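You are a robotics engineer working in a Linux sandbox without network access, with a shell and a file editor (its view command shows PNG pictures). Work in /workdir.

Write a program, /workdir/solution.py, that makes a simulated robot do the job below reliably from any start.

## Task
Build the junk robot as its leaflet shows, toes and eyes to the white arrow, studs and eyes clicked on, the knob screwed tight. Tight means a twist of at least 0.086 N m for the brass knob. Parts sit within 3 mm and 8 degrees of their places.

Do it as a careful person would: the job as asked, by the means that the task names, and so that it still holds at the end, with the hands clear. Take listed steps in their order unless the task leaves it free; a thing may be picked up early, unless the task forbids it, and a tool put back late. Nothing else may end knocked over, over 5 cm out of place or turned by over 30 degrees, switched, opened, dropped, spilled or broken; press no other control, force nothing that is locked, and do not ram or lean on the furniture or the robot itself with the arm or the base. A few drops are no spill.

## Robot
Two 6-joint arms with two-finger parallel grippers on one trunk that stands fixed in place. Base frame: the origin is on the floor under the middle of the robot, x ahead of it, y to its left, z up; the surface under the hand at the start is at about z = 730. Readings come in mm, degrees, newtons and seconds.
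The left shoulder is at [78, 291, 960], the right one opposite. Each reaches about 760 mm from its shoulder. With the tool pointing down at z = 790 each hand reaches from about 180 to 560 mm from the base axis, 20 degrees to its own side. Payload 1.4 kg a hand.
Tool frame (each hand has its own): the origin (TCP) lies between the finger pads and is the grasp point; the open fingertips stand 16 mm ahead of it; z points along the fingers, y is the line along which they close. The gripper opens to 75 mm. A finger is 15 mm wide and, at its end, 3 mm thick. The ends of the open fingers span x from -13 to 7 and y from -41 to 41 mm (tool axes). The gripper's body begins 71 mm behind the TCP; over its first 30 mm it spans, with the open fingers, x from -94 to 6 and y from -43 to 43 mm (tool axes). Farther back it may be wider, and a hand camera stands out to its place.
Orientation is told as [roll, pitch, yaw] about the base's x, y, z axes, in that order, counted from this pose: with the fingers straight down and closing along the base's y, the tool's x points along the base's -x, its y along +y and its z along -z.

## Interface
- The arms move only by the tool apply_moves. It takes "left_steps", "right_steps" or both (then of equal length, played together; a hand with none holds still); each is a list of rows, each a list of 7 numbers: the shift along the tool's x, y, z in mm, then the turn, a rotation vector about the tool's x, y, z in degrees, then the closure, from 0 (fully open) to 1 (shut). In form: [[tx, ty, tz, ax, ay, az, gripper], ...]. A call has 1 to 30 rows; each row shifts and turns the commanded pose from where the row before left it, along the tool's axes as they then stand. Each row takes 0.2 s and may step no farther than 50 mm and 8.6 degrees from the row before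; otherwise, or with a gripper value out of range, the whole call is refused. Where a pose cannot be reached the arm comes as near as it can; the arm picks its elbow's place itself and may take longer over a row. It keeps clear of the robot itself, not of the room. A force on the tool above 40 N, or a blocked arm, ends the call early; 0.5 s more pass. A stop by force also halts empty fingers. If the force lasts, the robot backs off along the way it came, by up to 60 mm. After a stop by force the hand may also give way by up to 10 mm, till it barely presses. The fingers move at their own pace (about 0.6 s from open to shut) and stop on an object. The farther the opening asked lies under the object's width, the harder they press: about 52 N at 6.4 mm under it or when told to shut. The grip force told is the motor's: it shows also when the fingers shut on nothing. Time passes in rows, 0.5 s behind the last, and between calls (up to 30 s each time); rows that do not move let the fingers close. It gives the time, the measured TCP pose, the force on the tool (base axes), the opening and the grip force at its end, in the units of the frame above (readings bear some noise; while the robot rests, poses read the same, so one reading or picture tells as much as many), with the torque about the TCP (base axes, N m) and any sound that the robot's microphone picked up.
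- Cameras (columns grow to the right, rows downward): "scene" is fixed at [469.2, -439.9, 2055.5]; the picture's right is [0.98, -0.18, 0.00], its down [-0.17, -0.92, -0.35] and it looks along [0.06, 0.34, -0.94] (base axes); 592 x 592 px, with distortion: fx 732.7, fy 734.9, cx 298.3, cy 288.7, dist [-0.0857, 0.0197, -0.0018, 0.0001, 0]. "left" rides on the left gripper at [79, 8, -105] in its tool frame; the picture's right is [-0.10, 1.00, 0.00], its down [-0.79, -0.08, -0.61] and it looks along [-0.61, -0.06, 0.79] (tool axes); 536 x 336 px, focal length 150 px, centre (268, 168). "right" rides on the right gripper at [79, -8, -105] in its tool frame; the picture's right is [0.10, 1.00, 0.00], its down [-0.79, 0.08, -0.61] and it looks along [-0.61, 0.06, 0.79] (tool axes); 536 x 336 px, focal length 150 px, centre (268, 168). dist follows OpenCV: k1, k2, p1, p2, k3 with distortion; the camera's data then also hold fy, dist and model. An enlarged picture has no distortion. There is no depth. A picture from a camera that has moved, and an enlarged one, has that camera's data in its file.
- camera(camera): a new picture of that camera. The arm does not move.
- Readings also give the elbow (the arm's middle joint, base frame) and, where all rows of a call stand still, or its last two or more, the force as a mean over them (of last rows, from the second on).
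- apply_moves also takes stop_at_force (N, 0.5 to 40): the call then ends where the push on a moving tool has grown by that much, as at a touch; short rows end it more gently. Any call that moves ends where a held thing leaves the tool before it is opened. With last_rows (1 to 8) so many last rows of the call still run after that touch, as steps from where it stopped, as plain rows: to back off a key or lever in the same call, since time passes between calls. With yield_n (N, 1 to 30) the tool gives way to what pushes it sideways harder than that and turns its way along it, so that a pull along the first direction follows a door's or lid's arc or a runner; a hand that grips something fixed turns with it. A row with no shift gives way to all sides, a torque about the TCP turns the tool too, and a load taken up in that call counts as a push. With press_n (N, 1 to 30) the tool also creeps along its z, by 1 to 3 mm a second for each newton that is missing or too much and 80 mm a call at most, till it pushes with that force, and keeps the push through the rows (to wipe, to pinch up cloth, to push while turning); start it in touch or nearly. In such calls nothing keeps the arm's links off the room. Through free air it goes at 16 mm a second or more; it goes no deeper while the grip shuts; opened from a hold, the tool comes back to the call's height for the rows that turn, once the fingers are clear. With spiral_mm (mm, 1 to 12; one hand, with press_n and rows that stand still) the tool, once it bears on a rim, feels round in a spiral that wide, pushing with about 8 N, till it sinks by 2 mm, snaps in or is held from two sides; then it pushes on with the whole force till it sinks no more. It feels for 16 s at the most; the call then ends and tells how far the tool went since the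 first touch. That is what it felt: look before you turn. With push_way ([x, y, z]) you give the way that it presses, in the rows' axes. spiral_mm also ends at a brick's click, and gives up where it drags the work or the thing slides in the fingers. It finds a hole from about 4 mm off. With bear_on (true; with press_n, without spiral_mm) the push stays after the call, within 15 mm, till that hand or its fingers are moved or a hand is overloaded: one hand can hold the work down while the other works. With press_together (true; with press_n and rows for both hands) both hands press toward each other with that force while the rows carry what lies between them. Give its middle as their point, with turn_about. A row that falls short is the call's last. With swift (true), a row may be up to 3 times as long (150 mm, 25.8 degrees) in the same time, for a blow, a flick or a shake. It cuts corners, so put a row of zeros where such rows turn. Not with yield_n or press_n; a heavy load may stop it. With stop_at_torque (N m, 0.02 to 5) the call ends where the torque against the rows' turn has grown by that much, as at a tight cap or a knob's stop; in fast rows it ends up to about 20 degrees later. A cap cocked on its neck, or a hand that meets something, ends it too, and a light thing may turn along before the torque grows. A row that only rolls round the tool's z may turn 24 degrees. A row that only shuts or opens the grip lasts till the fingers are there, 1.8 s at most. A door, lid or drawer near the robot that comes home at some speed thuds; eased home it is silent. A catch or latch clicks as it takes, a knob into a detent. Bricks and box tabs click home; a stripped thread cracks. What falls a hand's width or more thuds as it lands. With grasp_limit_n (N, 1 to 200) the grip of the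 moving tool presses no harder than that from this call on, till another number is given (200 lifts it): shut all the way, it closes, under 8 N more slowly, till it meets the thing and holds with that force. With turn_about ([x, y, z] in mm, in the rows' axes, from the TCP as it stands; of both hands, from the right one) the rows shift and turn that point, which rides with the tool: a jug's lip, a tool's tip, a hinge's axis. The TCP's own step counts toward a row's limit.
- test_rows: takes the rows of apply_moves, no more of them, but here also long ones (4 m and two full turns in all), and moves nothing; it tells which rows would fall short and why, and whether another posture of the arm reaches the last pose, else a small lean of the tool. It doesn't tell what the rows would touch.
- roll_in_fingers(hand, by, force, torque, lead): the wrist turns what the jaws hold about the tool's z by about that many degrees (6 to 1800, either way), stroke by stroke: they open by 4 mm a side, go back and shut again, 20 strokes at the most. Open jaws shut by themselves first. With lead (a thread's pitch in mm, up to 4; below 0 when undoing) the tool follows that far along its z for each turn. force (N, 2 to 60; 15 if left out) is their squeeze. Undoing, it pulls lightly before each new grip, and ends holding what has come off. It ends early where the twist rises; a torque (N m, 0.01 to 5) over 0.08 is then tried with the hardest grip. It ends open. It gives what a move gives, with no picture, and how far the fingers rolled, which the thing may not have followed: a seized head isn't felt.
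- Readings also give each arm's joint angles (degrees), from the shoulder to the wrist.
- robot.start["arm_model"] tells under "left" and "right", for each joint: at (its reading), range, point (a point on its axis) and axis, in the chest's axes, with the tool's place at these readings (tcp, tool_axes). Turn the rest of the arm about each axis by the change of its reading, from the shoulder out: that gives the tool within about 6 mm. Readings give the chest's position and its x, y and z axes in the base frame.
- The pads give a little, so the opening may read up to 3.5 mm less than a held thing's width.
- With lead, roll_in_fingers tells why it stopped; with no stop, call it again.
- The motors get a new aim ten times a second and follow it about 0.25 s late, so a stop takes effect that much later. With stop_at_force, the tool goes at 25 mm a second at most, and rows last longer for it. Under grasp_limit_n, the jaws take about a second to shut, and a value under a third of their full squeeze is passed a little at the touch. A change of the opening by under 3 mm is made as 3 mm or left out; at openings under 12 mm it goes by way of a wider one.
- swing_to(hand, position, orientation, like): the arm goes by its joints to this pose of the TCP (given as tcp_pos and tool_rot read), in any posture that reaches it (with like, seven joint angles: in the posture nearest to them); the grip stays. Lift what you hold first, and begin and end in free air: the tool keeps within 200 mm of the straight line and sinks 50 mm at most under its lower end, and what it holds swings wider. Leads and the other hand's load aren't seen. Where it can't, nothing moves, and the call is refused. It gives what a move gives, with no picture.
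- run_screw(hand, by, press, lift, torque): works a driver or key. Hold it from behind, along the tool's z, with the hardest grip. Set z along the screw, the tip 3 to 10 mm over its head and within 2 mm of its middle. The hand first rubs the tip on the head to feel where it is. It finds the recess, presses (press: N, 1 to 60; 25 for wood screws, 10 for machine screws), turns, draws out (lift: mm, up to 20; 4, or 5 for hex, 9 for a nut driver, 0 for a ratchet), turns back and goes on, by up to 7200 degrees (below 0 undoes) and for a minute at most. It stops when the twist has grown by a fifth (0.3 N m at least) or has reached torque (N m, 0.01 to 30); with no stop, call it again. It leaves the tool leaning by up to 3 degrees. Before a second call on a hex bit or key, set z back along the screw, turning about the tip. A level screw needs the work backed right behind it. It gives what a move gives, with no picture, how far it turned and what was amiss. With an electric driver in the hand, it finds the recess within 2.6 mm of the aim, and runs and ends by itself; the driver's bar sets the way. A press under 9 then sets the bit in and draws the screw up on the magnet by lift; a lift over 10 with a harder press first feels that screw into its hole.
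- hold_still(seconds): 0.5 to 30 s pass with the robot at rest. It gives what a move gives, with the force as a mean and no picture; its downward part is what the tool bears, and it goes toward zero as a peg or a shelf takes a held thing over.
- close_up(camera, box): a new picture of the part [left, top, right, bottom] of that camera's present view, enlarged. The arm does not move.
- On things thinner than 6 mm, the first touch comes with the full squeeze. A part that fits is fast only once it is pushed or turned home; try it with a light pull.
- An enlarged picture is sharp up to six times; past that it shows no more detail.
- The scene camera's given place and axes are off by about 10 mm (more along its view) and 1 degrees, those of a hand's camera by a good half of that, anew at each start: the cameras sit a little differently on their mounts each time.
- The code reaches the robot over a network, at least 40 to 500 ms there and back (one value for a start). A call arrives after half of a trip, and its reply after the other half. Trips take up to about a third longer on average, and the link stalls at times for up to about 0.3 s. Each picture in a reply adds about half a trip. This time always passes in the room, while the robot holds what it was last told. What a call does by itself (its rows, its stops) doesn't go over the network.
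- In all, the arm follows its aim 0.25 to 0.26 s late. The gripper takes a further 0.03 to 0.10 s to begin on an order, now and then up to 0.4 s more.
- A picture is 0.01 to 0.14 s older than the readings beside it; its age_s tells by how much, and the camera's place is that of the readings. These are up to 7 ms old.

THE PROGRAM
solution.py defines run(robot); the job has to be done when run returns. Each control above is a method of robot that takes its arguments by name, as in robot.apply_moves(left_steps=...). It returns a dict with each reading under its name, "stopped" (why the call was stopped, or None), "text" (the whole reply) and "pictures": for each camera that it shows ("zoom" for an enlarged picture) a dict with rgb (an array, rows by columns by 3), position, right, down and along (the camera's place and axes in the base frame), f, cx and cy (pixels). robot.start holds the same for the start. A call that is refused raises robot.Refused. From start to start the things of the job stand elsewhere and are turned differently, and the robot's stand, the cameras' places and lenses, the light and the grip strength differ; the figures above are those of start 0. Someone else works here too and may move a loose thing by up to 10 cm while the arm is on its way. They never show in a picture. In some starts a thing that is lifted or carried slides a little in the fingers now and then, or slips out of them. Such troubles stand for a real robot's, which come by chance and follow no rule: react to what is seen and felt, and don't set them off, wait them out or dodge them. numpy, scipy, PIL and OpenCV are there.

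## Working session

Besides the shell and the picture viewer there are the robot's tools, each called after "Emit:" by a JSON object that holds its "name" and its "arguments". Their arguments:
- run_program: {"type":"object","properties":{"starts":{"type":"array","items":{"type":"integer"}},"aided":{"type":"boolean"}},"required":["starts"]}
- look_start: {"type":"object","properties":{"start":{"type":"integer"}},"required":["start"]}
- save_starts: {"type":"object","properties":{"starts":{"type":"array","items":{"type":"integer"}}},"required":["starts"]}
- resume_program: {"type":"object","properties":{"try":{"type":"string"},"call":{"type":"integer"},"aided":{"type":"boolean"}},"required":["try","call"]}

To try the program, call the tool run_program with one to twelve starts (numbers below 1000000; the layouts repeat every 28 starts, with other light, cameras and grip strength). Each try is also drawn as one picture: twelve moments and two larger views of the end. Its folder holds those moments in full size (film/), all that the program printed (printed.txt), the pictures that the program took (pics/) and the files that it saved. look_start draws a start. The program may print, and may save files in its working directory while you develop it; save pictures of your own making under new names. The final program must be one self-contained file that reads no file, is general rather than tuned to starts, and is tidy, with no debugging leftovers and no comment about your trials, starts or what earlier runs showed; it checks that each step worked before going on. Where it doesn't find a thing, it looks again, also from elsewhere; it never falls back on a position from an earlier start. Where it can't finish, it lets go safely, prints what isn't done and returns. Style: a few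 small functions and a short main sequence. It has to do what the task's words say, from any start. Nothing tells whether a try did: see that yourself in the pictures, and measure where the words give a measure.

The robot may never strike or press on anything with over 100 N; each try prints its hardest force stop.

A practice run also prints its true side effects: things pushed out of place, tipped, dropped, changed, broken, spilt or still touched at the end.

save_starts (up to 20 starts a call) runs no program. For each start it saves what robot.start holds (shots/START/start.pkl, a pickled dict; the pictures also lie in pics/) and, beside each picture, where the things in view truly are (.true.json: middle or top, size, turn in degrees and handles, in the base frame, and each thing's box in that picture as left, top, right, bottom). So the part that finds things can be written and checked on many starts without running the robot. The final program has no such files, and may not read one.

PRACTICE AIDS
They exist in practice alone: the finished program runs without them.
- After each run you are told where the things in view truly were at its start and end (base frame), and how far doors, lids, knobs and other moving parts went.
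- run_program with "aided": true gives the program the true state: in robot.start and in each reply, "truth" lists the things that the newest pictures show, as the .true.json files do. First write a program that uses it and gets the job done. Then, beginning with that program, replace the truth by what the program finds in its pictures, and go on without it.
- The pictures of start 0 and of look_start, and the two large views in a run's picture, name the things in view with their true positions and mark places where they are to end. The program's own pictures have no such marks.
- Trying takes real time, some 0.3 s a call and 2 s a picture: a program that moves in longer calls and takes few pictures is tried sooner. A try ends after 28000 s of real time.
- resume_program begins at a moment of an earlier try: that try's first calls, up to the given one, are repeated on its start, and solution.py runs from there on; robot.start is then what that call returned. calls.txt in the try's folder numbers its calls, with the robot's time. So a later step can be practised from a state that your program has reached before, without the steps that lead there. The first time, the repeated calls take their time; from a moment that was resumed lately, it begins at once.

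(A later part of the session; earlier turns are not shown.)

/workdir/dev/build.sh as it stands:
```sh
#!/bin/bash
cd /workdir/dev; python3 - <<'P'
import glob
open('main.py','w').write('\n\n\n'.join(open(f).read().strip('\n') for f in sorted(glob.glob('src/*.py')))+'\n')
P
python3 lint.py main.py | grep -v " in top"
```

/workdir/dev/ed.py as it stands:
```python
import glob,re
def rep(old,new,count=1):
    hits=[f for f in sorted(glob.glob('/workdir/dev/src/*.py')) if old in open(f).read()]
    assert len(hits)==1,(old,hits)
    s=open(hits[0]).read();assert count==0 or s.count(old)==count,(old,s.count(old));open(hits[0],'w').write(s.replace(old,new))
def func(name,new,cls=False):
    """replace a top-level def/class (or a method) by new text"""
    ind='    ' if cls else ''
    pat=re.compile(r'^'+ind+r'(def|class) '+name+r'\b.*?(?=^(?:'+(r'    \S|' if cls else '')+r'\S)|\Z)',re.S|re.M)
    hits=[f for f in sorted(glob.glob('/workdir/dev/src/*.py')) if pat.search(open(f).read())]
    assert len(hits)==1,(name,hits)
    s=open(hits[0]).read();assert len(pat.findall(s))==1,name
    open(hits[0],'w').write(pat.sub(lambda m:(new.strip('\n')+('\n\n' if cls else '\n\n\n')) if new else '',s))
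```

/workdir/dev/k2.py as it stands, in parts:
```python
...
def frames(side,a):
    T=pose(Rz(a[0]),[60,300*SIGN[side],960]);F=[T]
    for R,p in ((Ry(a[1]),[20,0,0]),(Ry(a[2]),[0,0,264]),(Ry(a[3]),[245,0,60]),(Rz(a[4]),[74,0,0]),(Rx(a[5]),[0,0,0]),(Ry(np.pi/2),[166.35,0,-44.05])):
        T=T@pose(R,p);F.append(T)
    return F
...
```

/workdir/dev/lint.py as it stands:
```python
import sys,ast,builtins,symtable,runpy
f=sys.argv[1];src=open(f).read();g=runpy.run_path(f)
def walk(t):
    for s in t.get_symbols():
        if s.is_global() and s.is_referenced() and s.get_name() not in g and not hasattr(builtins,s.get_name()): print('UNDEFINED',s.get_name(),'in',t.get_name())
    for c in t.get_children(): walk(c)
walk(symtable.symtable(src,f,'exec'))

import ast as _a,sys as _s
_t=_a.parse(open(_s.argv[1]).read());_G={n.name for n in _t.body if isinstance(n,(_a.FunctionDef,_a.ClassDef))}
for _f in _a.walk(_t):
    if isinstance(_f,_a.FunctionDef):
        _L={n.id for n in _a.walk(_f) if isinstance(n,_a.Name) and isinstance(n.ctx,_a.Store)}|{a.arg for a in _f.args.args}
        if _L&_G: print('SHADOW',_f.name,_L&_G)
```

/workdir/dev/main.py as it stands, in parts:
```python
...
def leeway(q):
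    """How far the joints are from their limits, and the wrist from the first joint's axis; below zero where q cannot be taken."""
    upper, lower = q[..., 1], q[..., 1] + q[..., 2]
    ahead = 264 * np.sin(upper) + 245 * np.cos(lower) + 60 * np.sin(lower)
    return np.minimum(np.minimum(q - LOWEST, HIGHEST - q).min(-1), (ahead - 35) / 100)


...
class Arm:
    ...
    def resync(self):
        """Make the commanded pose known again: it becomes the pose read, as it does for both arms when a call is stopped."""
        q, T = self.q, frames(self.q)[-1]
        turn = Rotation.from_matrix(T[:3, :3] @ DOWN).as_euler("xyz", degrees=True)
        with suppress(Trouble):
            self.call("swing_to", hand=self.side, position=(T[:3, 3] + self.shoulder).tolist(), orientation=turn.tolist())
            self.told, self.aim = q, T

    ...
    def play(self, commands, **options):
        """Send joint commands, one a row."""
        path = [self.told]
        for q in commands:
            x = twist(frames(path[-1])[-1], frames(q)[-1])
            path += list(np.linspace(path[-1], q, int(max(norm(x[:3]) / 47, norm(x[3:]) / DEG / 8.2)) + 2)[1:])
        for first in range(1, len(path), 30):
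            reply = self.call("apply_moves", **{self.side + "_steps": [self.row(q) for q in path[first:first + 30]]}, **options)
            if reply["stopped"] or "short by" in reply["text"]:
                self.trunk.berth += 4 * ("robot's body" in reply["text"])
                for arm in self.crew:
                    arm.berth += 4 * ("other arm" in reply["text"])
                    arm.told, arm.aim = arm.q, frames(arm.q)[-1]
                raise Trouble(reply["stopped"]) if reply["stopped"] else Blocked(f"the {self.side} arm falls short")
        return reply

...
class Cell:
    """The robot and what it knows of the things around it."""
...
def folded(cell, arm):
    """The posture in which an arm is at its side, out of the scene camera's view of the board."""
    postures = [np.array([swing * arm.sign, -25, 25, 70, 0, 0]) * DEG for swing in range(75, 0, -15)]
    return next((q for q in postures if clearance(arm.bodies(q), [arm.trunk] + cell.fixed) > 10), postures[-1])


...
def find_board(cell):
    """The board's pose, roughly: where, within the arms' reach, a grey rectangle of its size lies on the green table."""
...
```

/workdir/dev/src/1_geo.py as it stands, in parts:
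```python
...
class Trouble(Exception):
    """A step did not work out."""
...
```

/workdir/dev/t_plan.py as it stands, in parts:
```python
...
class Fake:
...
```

```bash
cd /workdir/dev; cat src/8_find.py; cat smoke.py; cat t_survey.py; ls ../runs/033_start24/st | wc -l; ls ../runs/033_start24/ov | wc -l; df -h /workdir | tail -1
```

```text
# ---------------------------------------------------------------- finding things

def ground(cell, points):
    """Height of the table, the board or the stand's foot under each point."""
    on_board = (abs(apply(inv(cell.board.T), points)[..., :2]) < BOARD.pieces[0].half[:2]).all(-1)
    on_stand = cell.stand.T is not None and norm((points - cell.stand.T[:3, 3])[..., :2]) < 56
    return cell.board.T[2, 3] - 12 * ~on_board + 16 * on_stand


def ray(view, pixels):
    u = (pixels - view.middle) / view.f
    return np.concatenate([u, np.ones_like(u[..., :1])], -1) @ view.camera.T[:3, :3].T


def settle(cell, body, eye):
    """Slide a body along the line of sight until it lies on what is under it."""
    sight = (body.centre - eye) / (body.centre - eye)[2]
    for _ in range(3):
        points = apply(body.T, np.vstack([body.shape.cloud, body.shape.corners]))
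        body.T = shift(sight * (ground(cell, points) - points[:, 2]).max()) @ body.T


def paint(view, bodies, canvas, values=None, corner=0, scale=1):
    """Draw the bodies' pieces on a canvas from far to near."""
    pieces = [(apply(b.T, p.corners), p.colour) for b in bodies for p in b.shape.pieces]
    depths = [apply(inv(view.camera.T), corners)[:, 2].min() for corners, _ in pieces]
    for n in np.argsort(depths)[::-1]:
        if depths[n] > 5:
            hull = cv2.convexHull(np.rint((view.pixels(pieces[n][0]) - corner) * scale * 8).astype(np.int32))
            cv2.fillConvexPoly(canvas, hull, values[pieces[n][1]] if values else 1, shift=3)
    return canvas


def ways_to_lie(cell, kind, place):
    """Orientations that a part may have at a place: resting on a face, or leaning over the board's edge."""
    out = abs(apply(inv(cell.board.T), place)[:2]) - BOARD.pieces[0].half[:2]
    outward = cell.board.T[:3, out.argmax()] * np.sign(apply(inv(cell.board.T), place)[out.argmax()])
    leans = [a for a in (11, 28, 45, 60) if abs(out.max()) < kind.radius * (1 + (kind is LIMB)) and a * kind.radius < 1150]
    for lean, rest in [(0, r) for r in kind.rests] + [(a, r) for a in leans for r in kind.rests if abs(r[2, 2]) > 0.99 or a < 15]:
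        count = 1 if kind.plain and abs(rest[2, 2]) > 0.99 else int(np.clip(kind.radius * 1.3, 18, 60))
        yield lean, [rot(np.cross(Z, outward) * lean * DEG) @ rot(Z * 2 * np.pi * n / count) @ rest for n in range(count)]


def best_guesses(cell, view, maps, kind, frame):
    """For each way to lie, the pose in which a kind of part covers the colours in a frame of the picture best."""
    eye, sight = view.camera.T[:3, 3], ray(view, frame[:2] + frame[2:] / 2)
    place = eye + sight * (cell.board.T[2, 3] + min(kind.centre[2], 30) - eye[2]) / sight[2]
    density = view.f / apply(inv(view.camera.T), place)[2]
    scale = min(1, (10 + 0.45 * kind.radius) / kind.radius / density)
    half = int(1.2 * kind.radius * density * scale) + 4
    reach = half + int(0.4 * half + (frame[2:].max() / 3 + 35 * density * (kind.radius > 40)) * scale)
    corner = view.pixels(place) - reach / scale
    names = sorted({p.colour for p in kind.pieces} - set(VAGUE))
    crops = [cv2.warpAffine(maps[n], np.c_[2 * np.eye(2), -corner] * scale, (2 * reach, 2 * reach)) for n in names]
    values, guesses = {n: k + 1 for k, n in enumerate(names + VAGUE)}, []
    for lean, turns in ways_to_lie(cell, kind, place):
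        trials = []
        for R in turns:
            body = Body(kind, pose(R, place - R @ kind.centre))
            stamp = paint(view, [body], np.zeros((2 * half, 2 * half), np.uint8), values,
                          view.pixels(place) - half / scale, scale)
            masks = [np.float32(stamp == values[n]) for n in names]
            masks = [m / np.sqrt(m.sum() + 9) / sum(np.sqrt(k.sum()) for k in masks) for m in masks]
            rim = np.float32((cv2.dilate(stamp, np.ones((5, 5))) > 0) & (stamp == 0))
            masks[names.index(kind.pieces[0].colour)] -= 0.8 * rim / rim.sum()
            match = sum(cv2.matchTemplate(c, np.float32(m), cv2.TM_CCORR) for c, m in zip(crops, masks))
            _, score, _, at = cv2.minMaxLoc(match)
            body.T = shift(eye + ray(view, corner + np.add(at, half) / scale) * view.f / density - place) @ body.T
            trials.append((score, lean, body))
        trials.sort(key=lambda t: -t[0])
        opposite = [t for t in trials if np.trace(t[2].T[:3, :3].T @ trials[0][2].T[:3, :3]) < 0]
        guesses += trials[:1] + opposite[:1]
    top = max(g[0] for g in guesses)
    return sorted([g for g in guesses if g[0] > max(0.3, top - 0.15)], key=lambda g: g[1] / 500 - g[0])[:6]


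def colour_maps(cell, view, kinds, screens):
    """For each colour of these kinds, where the picture (at half size) shows it, apart from known things."""
    sight = ray(view, np.dstack(np.meshgrid(*[np.arange(0, n, 8) for n in view.size])))
    eye = view.camera.T[:3, 3]
    below = apply(inv(cell.board.T), eye + sight * (cell.board.T[2, 3] - eye[2]) / np.minimum(sight[..., 2:], -0.01))
    grounds = [cell.board] + [cell.stand] * bool(cell.tin.carrier)
    whites = [cell.easel, Body(STAND.marks, cell.stand.T)] if cell.seats[0].part and TIN not in kinds else []
    known = paint(view, [b for b in screens if b not in grounds] + whites, np.zeros(view.size[::-1], np.uint8))
    free = cv2.dilate(known, np.ones((3, 3)))[::2, ::2] == 0
    table = (abs(below[..., :2]) < [420, 350 if whites or TIN in kinds else 230]).all(-1)
    free &= table.repeat(4, 0).repeat(4, 1)[:free.shape[0], :free.shape[1]]
    tint = tints(view.smooth[::2, ::2] * view.camera.gain)
    return {name: np.float32(likeness(tint, COLOURS[name]) * free) for name in {p.colour for k in kinds for p in k.pieces}}


def credit(views, body, screens, edge_score):
    """How believable a fitted pose is; most parts lie as they are meant to."""
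    up = abs(body.T[2, 2]) if body.shape.ends_alike else body.T[2, 2]
    return edge_score * np.sqrt(colour_match(views, body, screens)) - 0.03 * (up < 0.999) - 0.03 * (up < 0.75)


def marks_shown(views, body, screens):
    """How clearly the pictures show a body's marks where its pose has them, set off from the face that bears them."""
    marks, evidence = Body(body.shape.marks, body.T), 0
    for view in views:
        colours, piece = surface(view, marks, [body] + screens)
        red, blue, light = tint = np.array(tints(colours))
        face = np.median(view.colours(view.pixels(apply(body.T, [[[x, -18, 15] for x in range(-20, 21, 4)]]))), 1)
        if body.shape is STAND:
            evidence += 2 * (light + 0.1).clip(-0.4, 0.4).sum()
        elif body.shape is TIN:  # its peg mirrors the teal
            evidence += (likeness((-0.35 * blue, blue, light + 0.2), COLOURS["brass"]) - 0.35).sum()
        else:
            evidence += (likeness(tint, marks.shape.colours[piece].T) * (norm((tint - tints(face)).T) > 0.2) - 0.35).sum()
    return evidence


def pupil_shown(views, body, screens):
    """How clearly the pictures show an eye's pupil, which is wider than its hole, on the side where its pose has it."""
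    evidence = 0
    for view in views:
        facing = unit(view.camera.T[:3, 3] - body.centre) @ body.T[:3, 2]
        rings = apply(body.T, [lathe((radius, 10.4 * (facing > 0)), sides=12) for radius in (3.9, 6.8)])
        inner, outer = tints(view.colours(view.pixels(rings)))[2]
        evidence += 5 * facing * (outer - inner - 0.4).clip(-0.4, 0.4) @ visible(view.camera.T[:3, 3], rings[0], screens)
    return evidence


def heel_shown(views, body, screens):
    """How clearly the pictures show the step of a shoe's heel on its top, or none on its sole. From behind it hardly shows."""
    evidence = 0
    for view in views:
        eye = view.camera.T[:3, 3]
        _, behind, facing = unit(eye - body.T[:3, 3]) @ body.T[:3, :3]
        lines = apply(body.T, [[rot(Z * a * DEG) @ [0, -r, 11.8 * (facing > 0)] for r in np.arange(7, 17, 0.3)] for a in range(-20, 21, 5)])
        if abs(facing) > 0.3 and visible(eye, lines[::4, ::11].reshape(-1, 3), screens).all():
            light = tints(view.colours(view.pixels(lines)))[2]
            step = np.median(abs(2 * light[:, 4:-4] - light[:, :-8] - light[:, 8:]).max(1))
            evidence += np.sign(facing) * np.clip(50 * step - 10, -10 * (behind < 0), 10)
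    return evidence


def turn_right_way(views, body, screens):
    """Give a body half a turn if its marks clearly show on another side. Returns whether they do."""
    kind, screens = body.shape, [b for b in screens if b is not body]
    tests = {STAND: (marks_shown, Z), TIN: (marks_shown, Z), HEAD: (marks_shown, Z, X, Y), EYEBALL: (pupil_shown, X), SHOE: (heel_shown, Y)}
    if kind not in tests:
        return False
    shown, *axes = tests[kind]
    poses = [body.T] + [kind.flipped(body.T, axis) for axis in axes]
    scores = [shown(views, Body(kind, T), screens) + 5 * (T is poses[0]) for T in poses]
    log("  marks", np.array(scores))
    body.T = poses[np.argmax(scores)]
    return np.argmax(scores) > 0


def try_all_turns(view, body, screens):
    """Settle on its edges how a body is turned whose colours hardly tell."""
    def attempt(turn):
        body.T = body.T @ pose(rot(Z * turn * DEG))
        return fit([view], [body], {body: flat(1.5, 6)}, screens, (14, 5, 3))[0]

    keep_best([body], attempt, range(0, 360, 12))


def proposals(cell, view, kinds, screens):
    """Scored poses for parts of these kinds in one picture."""
    maps, found = colour_maps(cell, view, kinds, screens), []
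    for kind in kinds:
        mask = sum(maps[piece.colour] for piece in kind.pieces[:1 + (kind is REEL)]) > 0.5
        mask = cv2.morphologyEx(np.uint8(mask), cv2.MORPH_OPEN, np.ones((2, 2)))
        for blob in cv2.connectedComponentsWithStats(cv2.dilate(mask, np.ones((2, 2))))[2][1:] * [2, 2, 2, 2, 4]:
            depth = (cell.board.T[2, 3] - view.camera.T[2, 3]) / ray(view, blob[:2] + blob[2:4] / 2)[2]
            if not 0.6 * kind.pieces[0].radius < np.sqrt(blob[4]) * depth / view.f < 3 * kind.radius:
                continue
            for _, lean, body in best_guesses(cell, view, maps, kind, blob[:4]):
                tilt = 0.12 if lean or 0.1 < abs(body.T[2, 2]) < 0.99 else 1e-4
                for reaches in ((int(3 * view.f / depth) + 4, 4), (3, 3)):
                    settle(cell, body, view.camera.T[:3, 3])
                    score = fit([view], [body], {body: [1.5, 1.5, 0.01, tilt, tilt, 0.1]}, screens, reaches)[0]
                found.append((credit([view], body, screens, score), body))
    return found


def overlap(a, b):
    return any(p.distance(apply(inv(b.T) @ a.T, [q.centre for q in a.shape.pieces])).min() < 1
               for p in b.shape.pieces) or clearance([a], [b]) < -3


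def recognise(cell, view):
    """Give a pose to each part that has none and that shows in a picture."""
    for large in (True, False):
        kinds = [k for k in dict.fromkeys(p.shape for p in cell.parts if p.T is None) if (k.radius > 30) == large]
        for score, body in sorted(proposals(cell, view, kinds, cell.screens()) if kinds else [], key=lambda f: -f[0]):
            lost = [p for p in cell.parts if p.T is None and p.shape is body.shape]
            taken = cell.resting() + [p for p in cell.phantoms if p.shape is body.shape]
            if lost and score > 0.3 and not any(overlap(body, p) for p in taken):
                if body.shape is STAND:
                    try_all_turns(view, body, cell.screens())
                turn_right_way([view], body, cell.screens())
                as_laid_out = body.T[2, 2] > 0.9999 and not on_edge(cell, body) and not cell.arms[0].sightings
                lost[0].T, lost[0].sure = body.T, score > 0.5 and as_laid_out
                log("found", body.shape.name, score, body.centre, np.arccos(body.T[2, 2].clip(-1, 1)) / DEG, lost[0].sure)


def on_edge(cell, body):
    return np.ptp(ground(cell, apply(body.T, body.shape.corners))) > 0


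def notice_changes(cell, view):
    """Forget the poses of those loose parts that a picture does not show where they were."""
    notice_turning(cell, view)
    for part in cell.loose():
        size = part.shape.radius * view.f / norm(part.centre - view.camera.T[:3, 3])
        if size < 8 or not view.inside(view.pixels(part.centre), size):
            continue
        body, screens = Body(part.shape, part.T), [b for b in cell.screens() if b is not part]
        if (len(surface(view, body, screens)[1]) > 0.5 * len(surface(view, body, [])[1]) + 5
                and colour_match([view], body, screens) < 0.2
                and fit([view], [body], {body: spread(1, 1)}, screens, (5, 3))[0] < 0.3):
            log("gone", part.shape.name, part.centre)
            part.T, cell.changed = None, True


def notice_turning(cell, view):
    """Correct the poses of the stand and of the head on it where a picture clearly shows them otherwise."""
    def attempt(turn):
        if turn is None:
            return 1.2 * fit([view], bodies, {part: flat(0.5 * bool(play) + 0.01, 0.3)}, cell.screens(), (4, 3)).sum() + 0.15
        part.T = part.T @ pose(rot(Z * turn * DEG))
        return fit([view], bodies, {part: flat(play + 0.01, 10)}, cell.screens(), (25, 8, 4, 3)).sum() - abs(turn) / 500

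    for part, play, turns in ((cell.stand, 3, [None, 0]), (cell.head, 0, [None, 0, -25, 25, -50, 50])):
        bodies, start = [p for p in cell.built() if p.rides(part)], part.T
        if bodies and cell.tin.rides(cell.stand):
            keep_best([part], attempt, turns, 0.75 * len(bodies))
            log("turned", part.shape.name, twist(start, part.T) / spread(1, 1)) if norm(twist(start, part.T) / spread(1, 1)) > 2 else 0


def survey(cell):
    """One sharp picture of the board and its surroundings, joined from enlarged ones."""
    camera = cell.scene
    spots = camera.pixels(apply(cell.board.T, [[x, y, z] for x in range(-380, 400, 20) for y in range(-220, 240, 20)
                                               for z in (0, 100 * (abs(x) < 260 and abs(y) < 170))]))
    spots = spots[((spots > 0) & (spots < camera.size)).all(1)]
    side = max(camera.data["f"] * 250 / norm(cell.board.centre - camera.T[:3, 3]), camera.size[0] / 6.2)
    tiles = [camera.zoom(spots.min(0) + (n + 0.5) * side, side * 0.53) for n in np.unique((spots - spots.min(0)) // side, axis=0)]
    f = min(t.f for t in tiles)
    middle = np.max([t.middle * f / t.f for t in tiles], 0)
    size = (middle + np.max([(t.size - t.middle) * f / t.f for t in tiles], 0)).astype(int)
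    rgb = np.zeros((*size[::-1], 3), np.uint8)
    for t in tiles:
        warp = np.c_[np.eye(2) * f / t.f, middle - t.middle * f / t.f]
        cv2.warpAffine(t.rgb, warp, size, rgb, cv2.INTER_LINEAR, cv2.BORDER_TRANSPARENT)
    return View({"rgb": rgb, "f": f, "cx": middle[0] + 0.5, "cy": middle[1] + 0.5}, camera)


def greenness(colours):
    red, blue, _ = tints(colours)
    return -(red + blue) / 2


def find_board(cell):
    """The board's pose, roughly: where, within the arms' reach, a grey rectangle of its size lies on the green table."""
    view, step = View(cell.scene.data, cell.scene), 6
    places = np.dstack(np.meshgrid(np.arange(50, 900, step), np.arange(-450, 550, step), BOARD_LEVEL))
    colours = view.colours(cell.scene.pixels(places))
    green, lit = greenness(colours), (tints(colours)[2] > -0.7) & view.inside(cell.scene.pixels(places))
    grey = np.float32(np.sign(np.percentile(green[lit], 90) - 0.065 - green) * lit)
    reach, trials = np.min([norm((places - arm.shoulder)[..., :2]) for arm in cell.arms], 0) < 620, []
    for turn in np.arange(-90, 90, 2) * DEG:
        offsets = np.dstack(np.meshgrid(*[np.arange(-60, 61) * step] * 2)) @ rot(Z * turn)[:2, :2]
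        outside = (abs(offsets) - BOARD.pieces[0].half[:2]).max(2)
        _, score, _, at = cv2.minMaxLoc(cv2.filter2D(grey, -1, -np.sign(outside) * (abs(outside) < 40)) * reach)
        trials.append((score, pose(rot(Z * turn), places[at[1], at[0]])))
    T = max(trials, key=lambda t: t[0])[1]
    log("board", [round(s) for s, P in sorted(trials, key=lambda t: -t[0]) if P is T or norm(P[:3, 3] - T[:3, 3]) > 40][:2])
    T = T if T[:3, 1] @ T[:3, 3] > 0 else T @ pose(rot(Z * np.pi))
    cell.board, cell.easel = Body(BOARD, T), Body(EASEL, T @ shift([30, 185, -12]))
    cell.fixed += [cell.board, cell.easel, Body(TABLE, T), Body(WALL, T)]


def find_easel(cell, view):
    """Where the leaflet stands: along its foot the table's green ends."""
    def step(T):
        green = greenness(view.colours(view.pixels(apply(T, strips))))
        return np.minimum(green[:2].mean(0) - green[2:].mean(0), 0.1).sum()

    strips = np.dstack(np.meshgrid(np.arange(-210, 211, 10), [-7, -3, 3, 7], 0))
    cell.easel.T = max((cell.board.T @ pose(rot(Z * turn * DEG), (x, y, -12)) for turn in range(-16, 17)
                        for x in range(-100, 160, 15) for y in range(195, 300, 3)), key=step)


def balance(cell, view):
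    """Set a camera's gain so that the board looks middle grey."""
    view.camera.gain *= 128 / np.median(surface(view, cell.board, cell.screens())[0], 0)


def align_scene(cell):
    """Correct the scene camera's pose on the board's edges, then find the parts."""
    whole, free = cell.scene.view(cell.board.centre, 360), {cell.scene: [7, 7, 15, .012, .012, .015]}
    keep_best([cell.scene], lambda _: fit([whole], [cell.board], free, cell.screens(), (40, 12, 4, 3))[0], range(4))
    view = survey(cell)
    log("board", fit([view], [cell.board], {cell.scene: [5, 5, 8, .004, .004, .002]}, cell.screens(), (6, 4, 3)))
    balance(cell, view)
    find_easel(cell, whole)
    recognise(cell, view)
"""kinematic fake robot that shows the believed world: catches python errors"""
from t_plan import *
import lab
RGB={n:tuple(float(x) for x in np.clip(np.exp(np.array([c[0],0,c[1]])-(c[0]+c[1])/3+np.clip((c[3]+c[4])/2,-1.5,1))*140-12,0,255)) for n,c in COLOURS.items()}
class Sim:
    Refused=KeyError
    def __init__(s,k):
        s.cell=world(k);s.start=Fake(k).start;s.q={a.side:a.q for a in s.cell.arms};s.c=dict(s.q);s.gap=dict(left=75,right=75);s.last={}
    def reply(s,**k):
        r=dict(heard="snap"*int(min(s.gap.values())<3 or any(46<g<47 for g in s.gap.values())),stopped=None,text='',clock=0,**k)
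        for a in s.cell.arms:
            T=frames(s.q[a.side])[-1];r.update({a.side+'_tcp_pos':T[:3,3]+a.shoulder,a.side+'_tool_rot':Rotation.from_matrix(T[:3,:3]@DOWN).as_euler('xyz',degrees=True),a.side+'_finger_gap':s.gap[a.side],a.side+'_contact_force':[0,0,0],a.side+'_moment':[0,0,.2],a.side+'_grasp_force':0})
        return r
    def swing_to(s,hand,**k): s.c[hand]=s.q[hand];return s.reply()
    def hold_still(s,**k): return s.reply()
    def apply_moves(s,**k):
        for a in s.cell.arms:
            for r in k.get(a.side+'_steps',[]):
                r=np.array(r);assert norm(r[:3])<50 and norm(r[3:6])<8.6 and 0<=r[6]<=1,r
                c=s.c[a.side]=joints(frames(s.c[a.side])[-1]@pose(rot(r[3:6]*DEG),r[:3]));s.q[a.side]=np.clip(s.q[a.side],c-FRICTION,c+FRICTION);g=75*(1-r[6])
                if g<s.gap[a.side] and not a.held:
                    P=np.vstack([apply(inv(a.tool(s.q[a.side]))@p.T,p.shape.skin[:,:3]) for p in s.cell.resting()]);P=P[(abs(P[:,1])<s.gap[a.side]/2)&(P[:,2]<16)&(P[:,2]>-20)&(abs(P[:,0])<7)]
                    g=max(g,np.ptp(P[:,1]) if len(P) else 0)
                if not a.held or g>s.gap[a.side]: s.gap[a.side]=g
        return s.reply()|({'stopped':'torque'} if k.get('stop_at_torque',0)>.11 else {})
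    def close_up(s,camera,box):
        cam={'scene':s.cell.scene,'left':s.cell.arms[0].camera,'right':s.cell.arms[1].camera}[camera];z=cam.size[0]/(box[2]-box[0]);d=cam.data
        p=dict(rgb=np.full((*cam.size[::-1],3),(80,110,90),np.uint8),f=d['f']*z,cx=(d['cx']-box[0])*z,cy=(d['cy']-box[1])*z);v=View(p,cam)
        s.last.update({q:q.T for q in s.cell.parts if q.T is not None})
        paint(v,[s.cell.board],p['rgb'],RGB);paint(v,[b for b in s.cell.screens() if b is not s.cell.board]+[Body(q.shape,shift([-30,-20,0])@s.last[q]) for q in s.cell.parts if q.T is None],p['rgb'],RGB|{'any':(170,110,70)})
        return s.reply(pictures={'zoom':p})
_fit=main.fit
def fit(views,bodies,free,*a,**k):
    L=[b.local for b in free];r=_fit(views,bodies,free,*a,**k)
    if sys._getframe(1).f_code.co_name in('proposals','examine'): return r
    for b,l in zip(free,L): b.local=l
    return np.maximum(r,.9)
main.fit=fit;main.pupil_shown=lambda *a:0
_cm=main.colour_match
main.colour_match=lambda *a:_cm(*a) if sys._getframe(1).f_code.co_name in('credit','examine') else max(_cm(*a),.5)
def fake(k):
    s=Sim(k);os.makedirs('/workdir/tmp/smoke',exist_ok=True);os.chdir('/workdir/tmp/smoke');bot=begin(s);main.snap=lambda*a:0;lab._rec=lambda x:0;main.log=lab._log
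    for o in [s.cell.scene,*s.cell.arms,*[a.camera for a in s.cell.arms]]: o.robot=bot
    for a in s.cell.arms: park(s.cell,a)
    return s.cell
if __name__=='__main__':
    cell=fake(int(sys.argv[1]));seats=cell.seats;a,b=map(int,sys.argv[2:4])
    for s in seats[:a]: s.part=p=cell.loose(s.kind)[0];p.T=s.at();p.attach(s.host)
    cell.parts[5].sure=False;look_round(cell,[SHOE])
    _s=main.screw
    def screw(c,s): s.part.T=s.at(1);_s(c,s)
    main.screw=screw
    for s in agenda(seats)[a:b]: mount(cell,s)
    import resource;print(resource.getrusage(0).ru_maxrss//1024)
    print('smoke ok')
"""replay the first survey of stored runs"""
from lab import *
import re
out=[];main.log=lambda *a:out.append(a)
def replay(run):
    n=int(re.search(r'#(\d+) found',open(f'../runs/{run}/log.txt').read())[1]);ns=[]
    while os.path.exists(f'../runs/{run}/st/{n-len(ns)}.pkl'): ns.insert(0,n-len(ns))
    cell,views=state(run,*ns);whole=views.pop(0);cell.scene.zoom=lambda *a:views.pop(0);view=survey(cell)
    fit([view],[cell.board],{cell.scene:[5,5,8,.004,.004,.002]},cell.screens(),(6,4,3));balance(cell,view);find_easel(cell,whole);out.clear();recognise(cell,view);return cell,view
if __name__=='__main__':
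  for s in sys.argv[2:]:
    run=f'{sys.argv[1]}_start{s}';cell,view=replay(run);tr=json.load(open(glob.glob(f'../shots/{s}/pics/*scene*.true.json')[0]))
    tr=tr if isinstance(tr,list) else next(v for v in tr.values() if isinstance(v,list))
    st=next(t for t in tr if 'stand' in str(t.get('name')))
    print(s,round(heading(cell.stand.T[:,0])/DEG,1),{k:v for k,v in st.items() if 'turn' in k or 'yaw' in k},[(b[1][:3],a[1].round(),round(b[4])) for a,b in zip(out,out[1:]) if a[0]=='  marks' and b[1] in('eye','iron stand')])
0
0
/dev/vda        252G  9.9G   72G  13% /
```

```bash
cd /workdir/dev; cat > e_.py <<'EOF'
from ed import *
rep('''                    arm.told, arm.aim = arm.q, frames(arm.q)[-1]
                raise Trouble(reply''','''                    arm.told, arm.aim = arm.q, frames(arm.q)[-1]
                    arm.resync()
                raise Trouble(reply''')
EOF
python3 e_.py; bash build.sh; cat t_plan.py | head -30; ls ../shots | tr '\n' ' '; (timeout 550 python3 smoke.py 0 0 9 > /tmp/sm1.txt 2>&1 &) ; timeout 550 python3 smoke.py 14 12 27 > /tmp/sm2.txt 2>&1; tail -5 /tmp/sm1.txt /tmp/sm2.txt
```

```text
from lab import *
class Fake:
    def __init__(s,k): s.start=pickle.load(open(f'../shots/{k}/start.pkl','rb'))
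LOG=[];main.log=lambda *a:LOG.append(a)
def world(k):
  cell=Cell(Fake(k));find_board(cell);v=View(cell.scene.data,cell.scene);v.pixels=cell.scene.pixels;find_easel(cell,v)
  for t in json.load(open(glob.glob(f'../shots/{k}/**/*scene*.true.json',recursive=True)[0]))['things']:
    p=next(p for p in cell.parts if p.T is None and p.shape.name==t['name'].replace(' cotton',''));R=rot(Z*t['yaw']*DEG);c=np.array(t['centre'])
    if p.shape is not HEAD:
        l=apply(inv(cell.board.T),c);n=(abs(l[:2])-[250,165]).argmax();R=rot(np.cross(Z,cell.board.T[:3,n]*np.sign(l[n]))*t['tilt']*DEG)@R
    p.T=pose(R,c-R@p.shape.centre);settle(cell,p,c+Z*1000)
  for p in cell.parts:
    while p.T is None:
        T=cell.board.T@shift(RANDOM.uniform([-235,-150,0],[235,150,0]))
        if clearance([Body(p.shape,T)],cell.resting())>14 and T[0,3]>195: p.T=T
  for p in cell.parts: p.sure=True
  return cell

def plan(cell,first=0):
  st=cell.stand;t0=time.process_time()
  def turn(cell,w):
    while abs(w)>.05:
        g,t=turning_grip(cell,st,w);st.T=st.T@pose(rot(Z*t));w-=t;print(f'<{g.arm.side[0]}{t/DEG:.0f}>',end='')
  def drag(cell,part,arm,T,pull):
    part.T=shift(.85*pull)@part.T;settle(cell,part,part.centre+Z*1000);print(f'({part.shape.name[-3:]} {arm.side[0]}{norm(pull):.0f})',end='')
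  def lift(cell,g,part):
    g.arm.p=part;print(f'[{"" if part.shape is s.kind else part.shape.name[-3:]+" "}{g.arm.side[0]}{angle(g.local[:3,2],-Z)/DEG*np.sign(-g.local[2,0]):.0f}{"" if g.width==part.shape.grips[0][1] else "w%d"%g.width}]',end='')
  def lay_down(cell,arm,T):
    p=arm.p;up=T[2,:3];k=p.shape;p.regrips+=1
    ups=[rot(Z*(heading(up)-heading(r[2]))*k.plain)@r[2] for r in k.rests+[DOWN]*k.ends_alike+[rot(-Y*np.pi/2)]*(k is LIMB)];u=max(ups,key=lambda u:u@up)
0 1 10 100 11 12 13 14 15 16 17 18 19 2 20 21 22 23 28 29 3 30 31 32 33 34 35 36 37 38 39 4 40 41 42 43 44 45 46 47 48 49 5 50 51 56 57 58 59 6 60 61 7 72 8 9 tail: option used in invalid context -- 5
```

```bash
cd /workdir/dev; tail -n 5 /tmp/sm1.txt; echo; tail -n 5 /tmp/sm2.txt; grep -n "arm.resync()" src/*.py; pgrep -af smoke
```

```text
    measure(cell, arm, part, doubt)
    ~~~~~~~^^^^^^^^^^^^^^^^^^^^^^^^
  File "/workdir/dev/main.py", line 1924, in measure
    raise Trouble(f"the {part.shape.name} lies the other way round")
main.Trouble: the copper shoe lies the other way round

#396   seat 0.64 [0. 0. 0.] [0. 0. 0.]
#401   seat 0.64 [0. 0. 0.] [0. 0. 0.]
#408   seat 0.64 [0. 0. 0.] [0. 0. 0.]
275
smoke ok
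src/6_arm.py:196:                    arm.resync()
src/9d_job.py:18:        arm.resync()
src/9d_job.py:34:                arm.resync()
```

```bash
cd /workdir/dev; sed -i 's/main.pupil_shown=lambda \*a:0/main.pupil_shown=main.heel_shown=lambda *a:0/' smoke.py; (timeout 500 python3 smoke.py 0 0 9 > /tmp/sm1.txt 2>&1 &) ; timeout 500 python3 smoke.py 7 6 13 > /tmp/sm2.txt 2>&1; sleep 20; tail -n 3 /tmp/sm1.txt; echo; tail -n 3 /tmp/sm2.txt; cat ../solution.py; python3 - <<'EOF'
from t_plan import *
c=Cell(Fake(0));find_board(c)
for a in c.arms: print(leeway(a.q),leeway(folded(c,a)),folded(c,a)/DEG)
EOF
```

```text
#619   seat 0.64 [0. 0. 0.] [0. 0. 0.]
291
smoke ok

#409   seat 0.64 [0. 0. 0.] [0. 0. 0.]
269
smoke ok
import sys; sys.path.insert(0,'/workdir/dev')
import lab
def run(robot): lab.whole(robot,cap=110)
-0.032778259316982084 0.1919862177193763 [ 75. -25.  25.  70.   0.   0.]
-0.034230313204322904 0.1919862177193763 [-75. -25.  25.  70.   0.   0.]
```

```bash
cd /workdir/dev; cp -r src src_034
```

```text
(no output)
```

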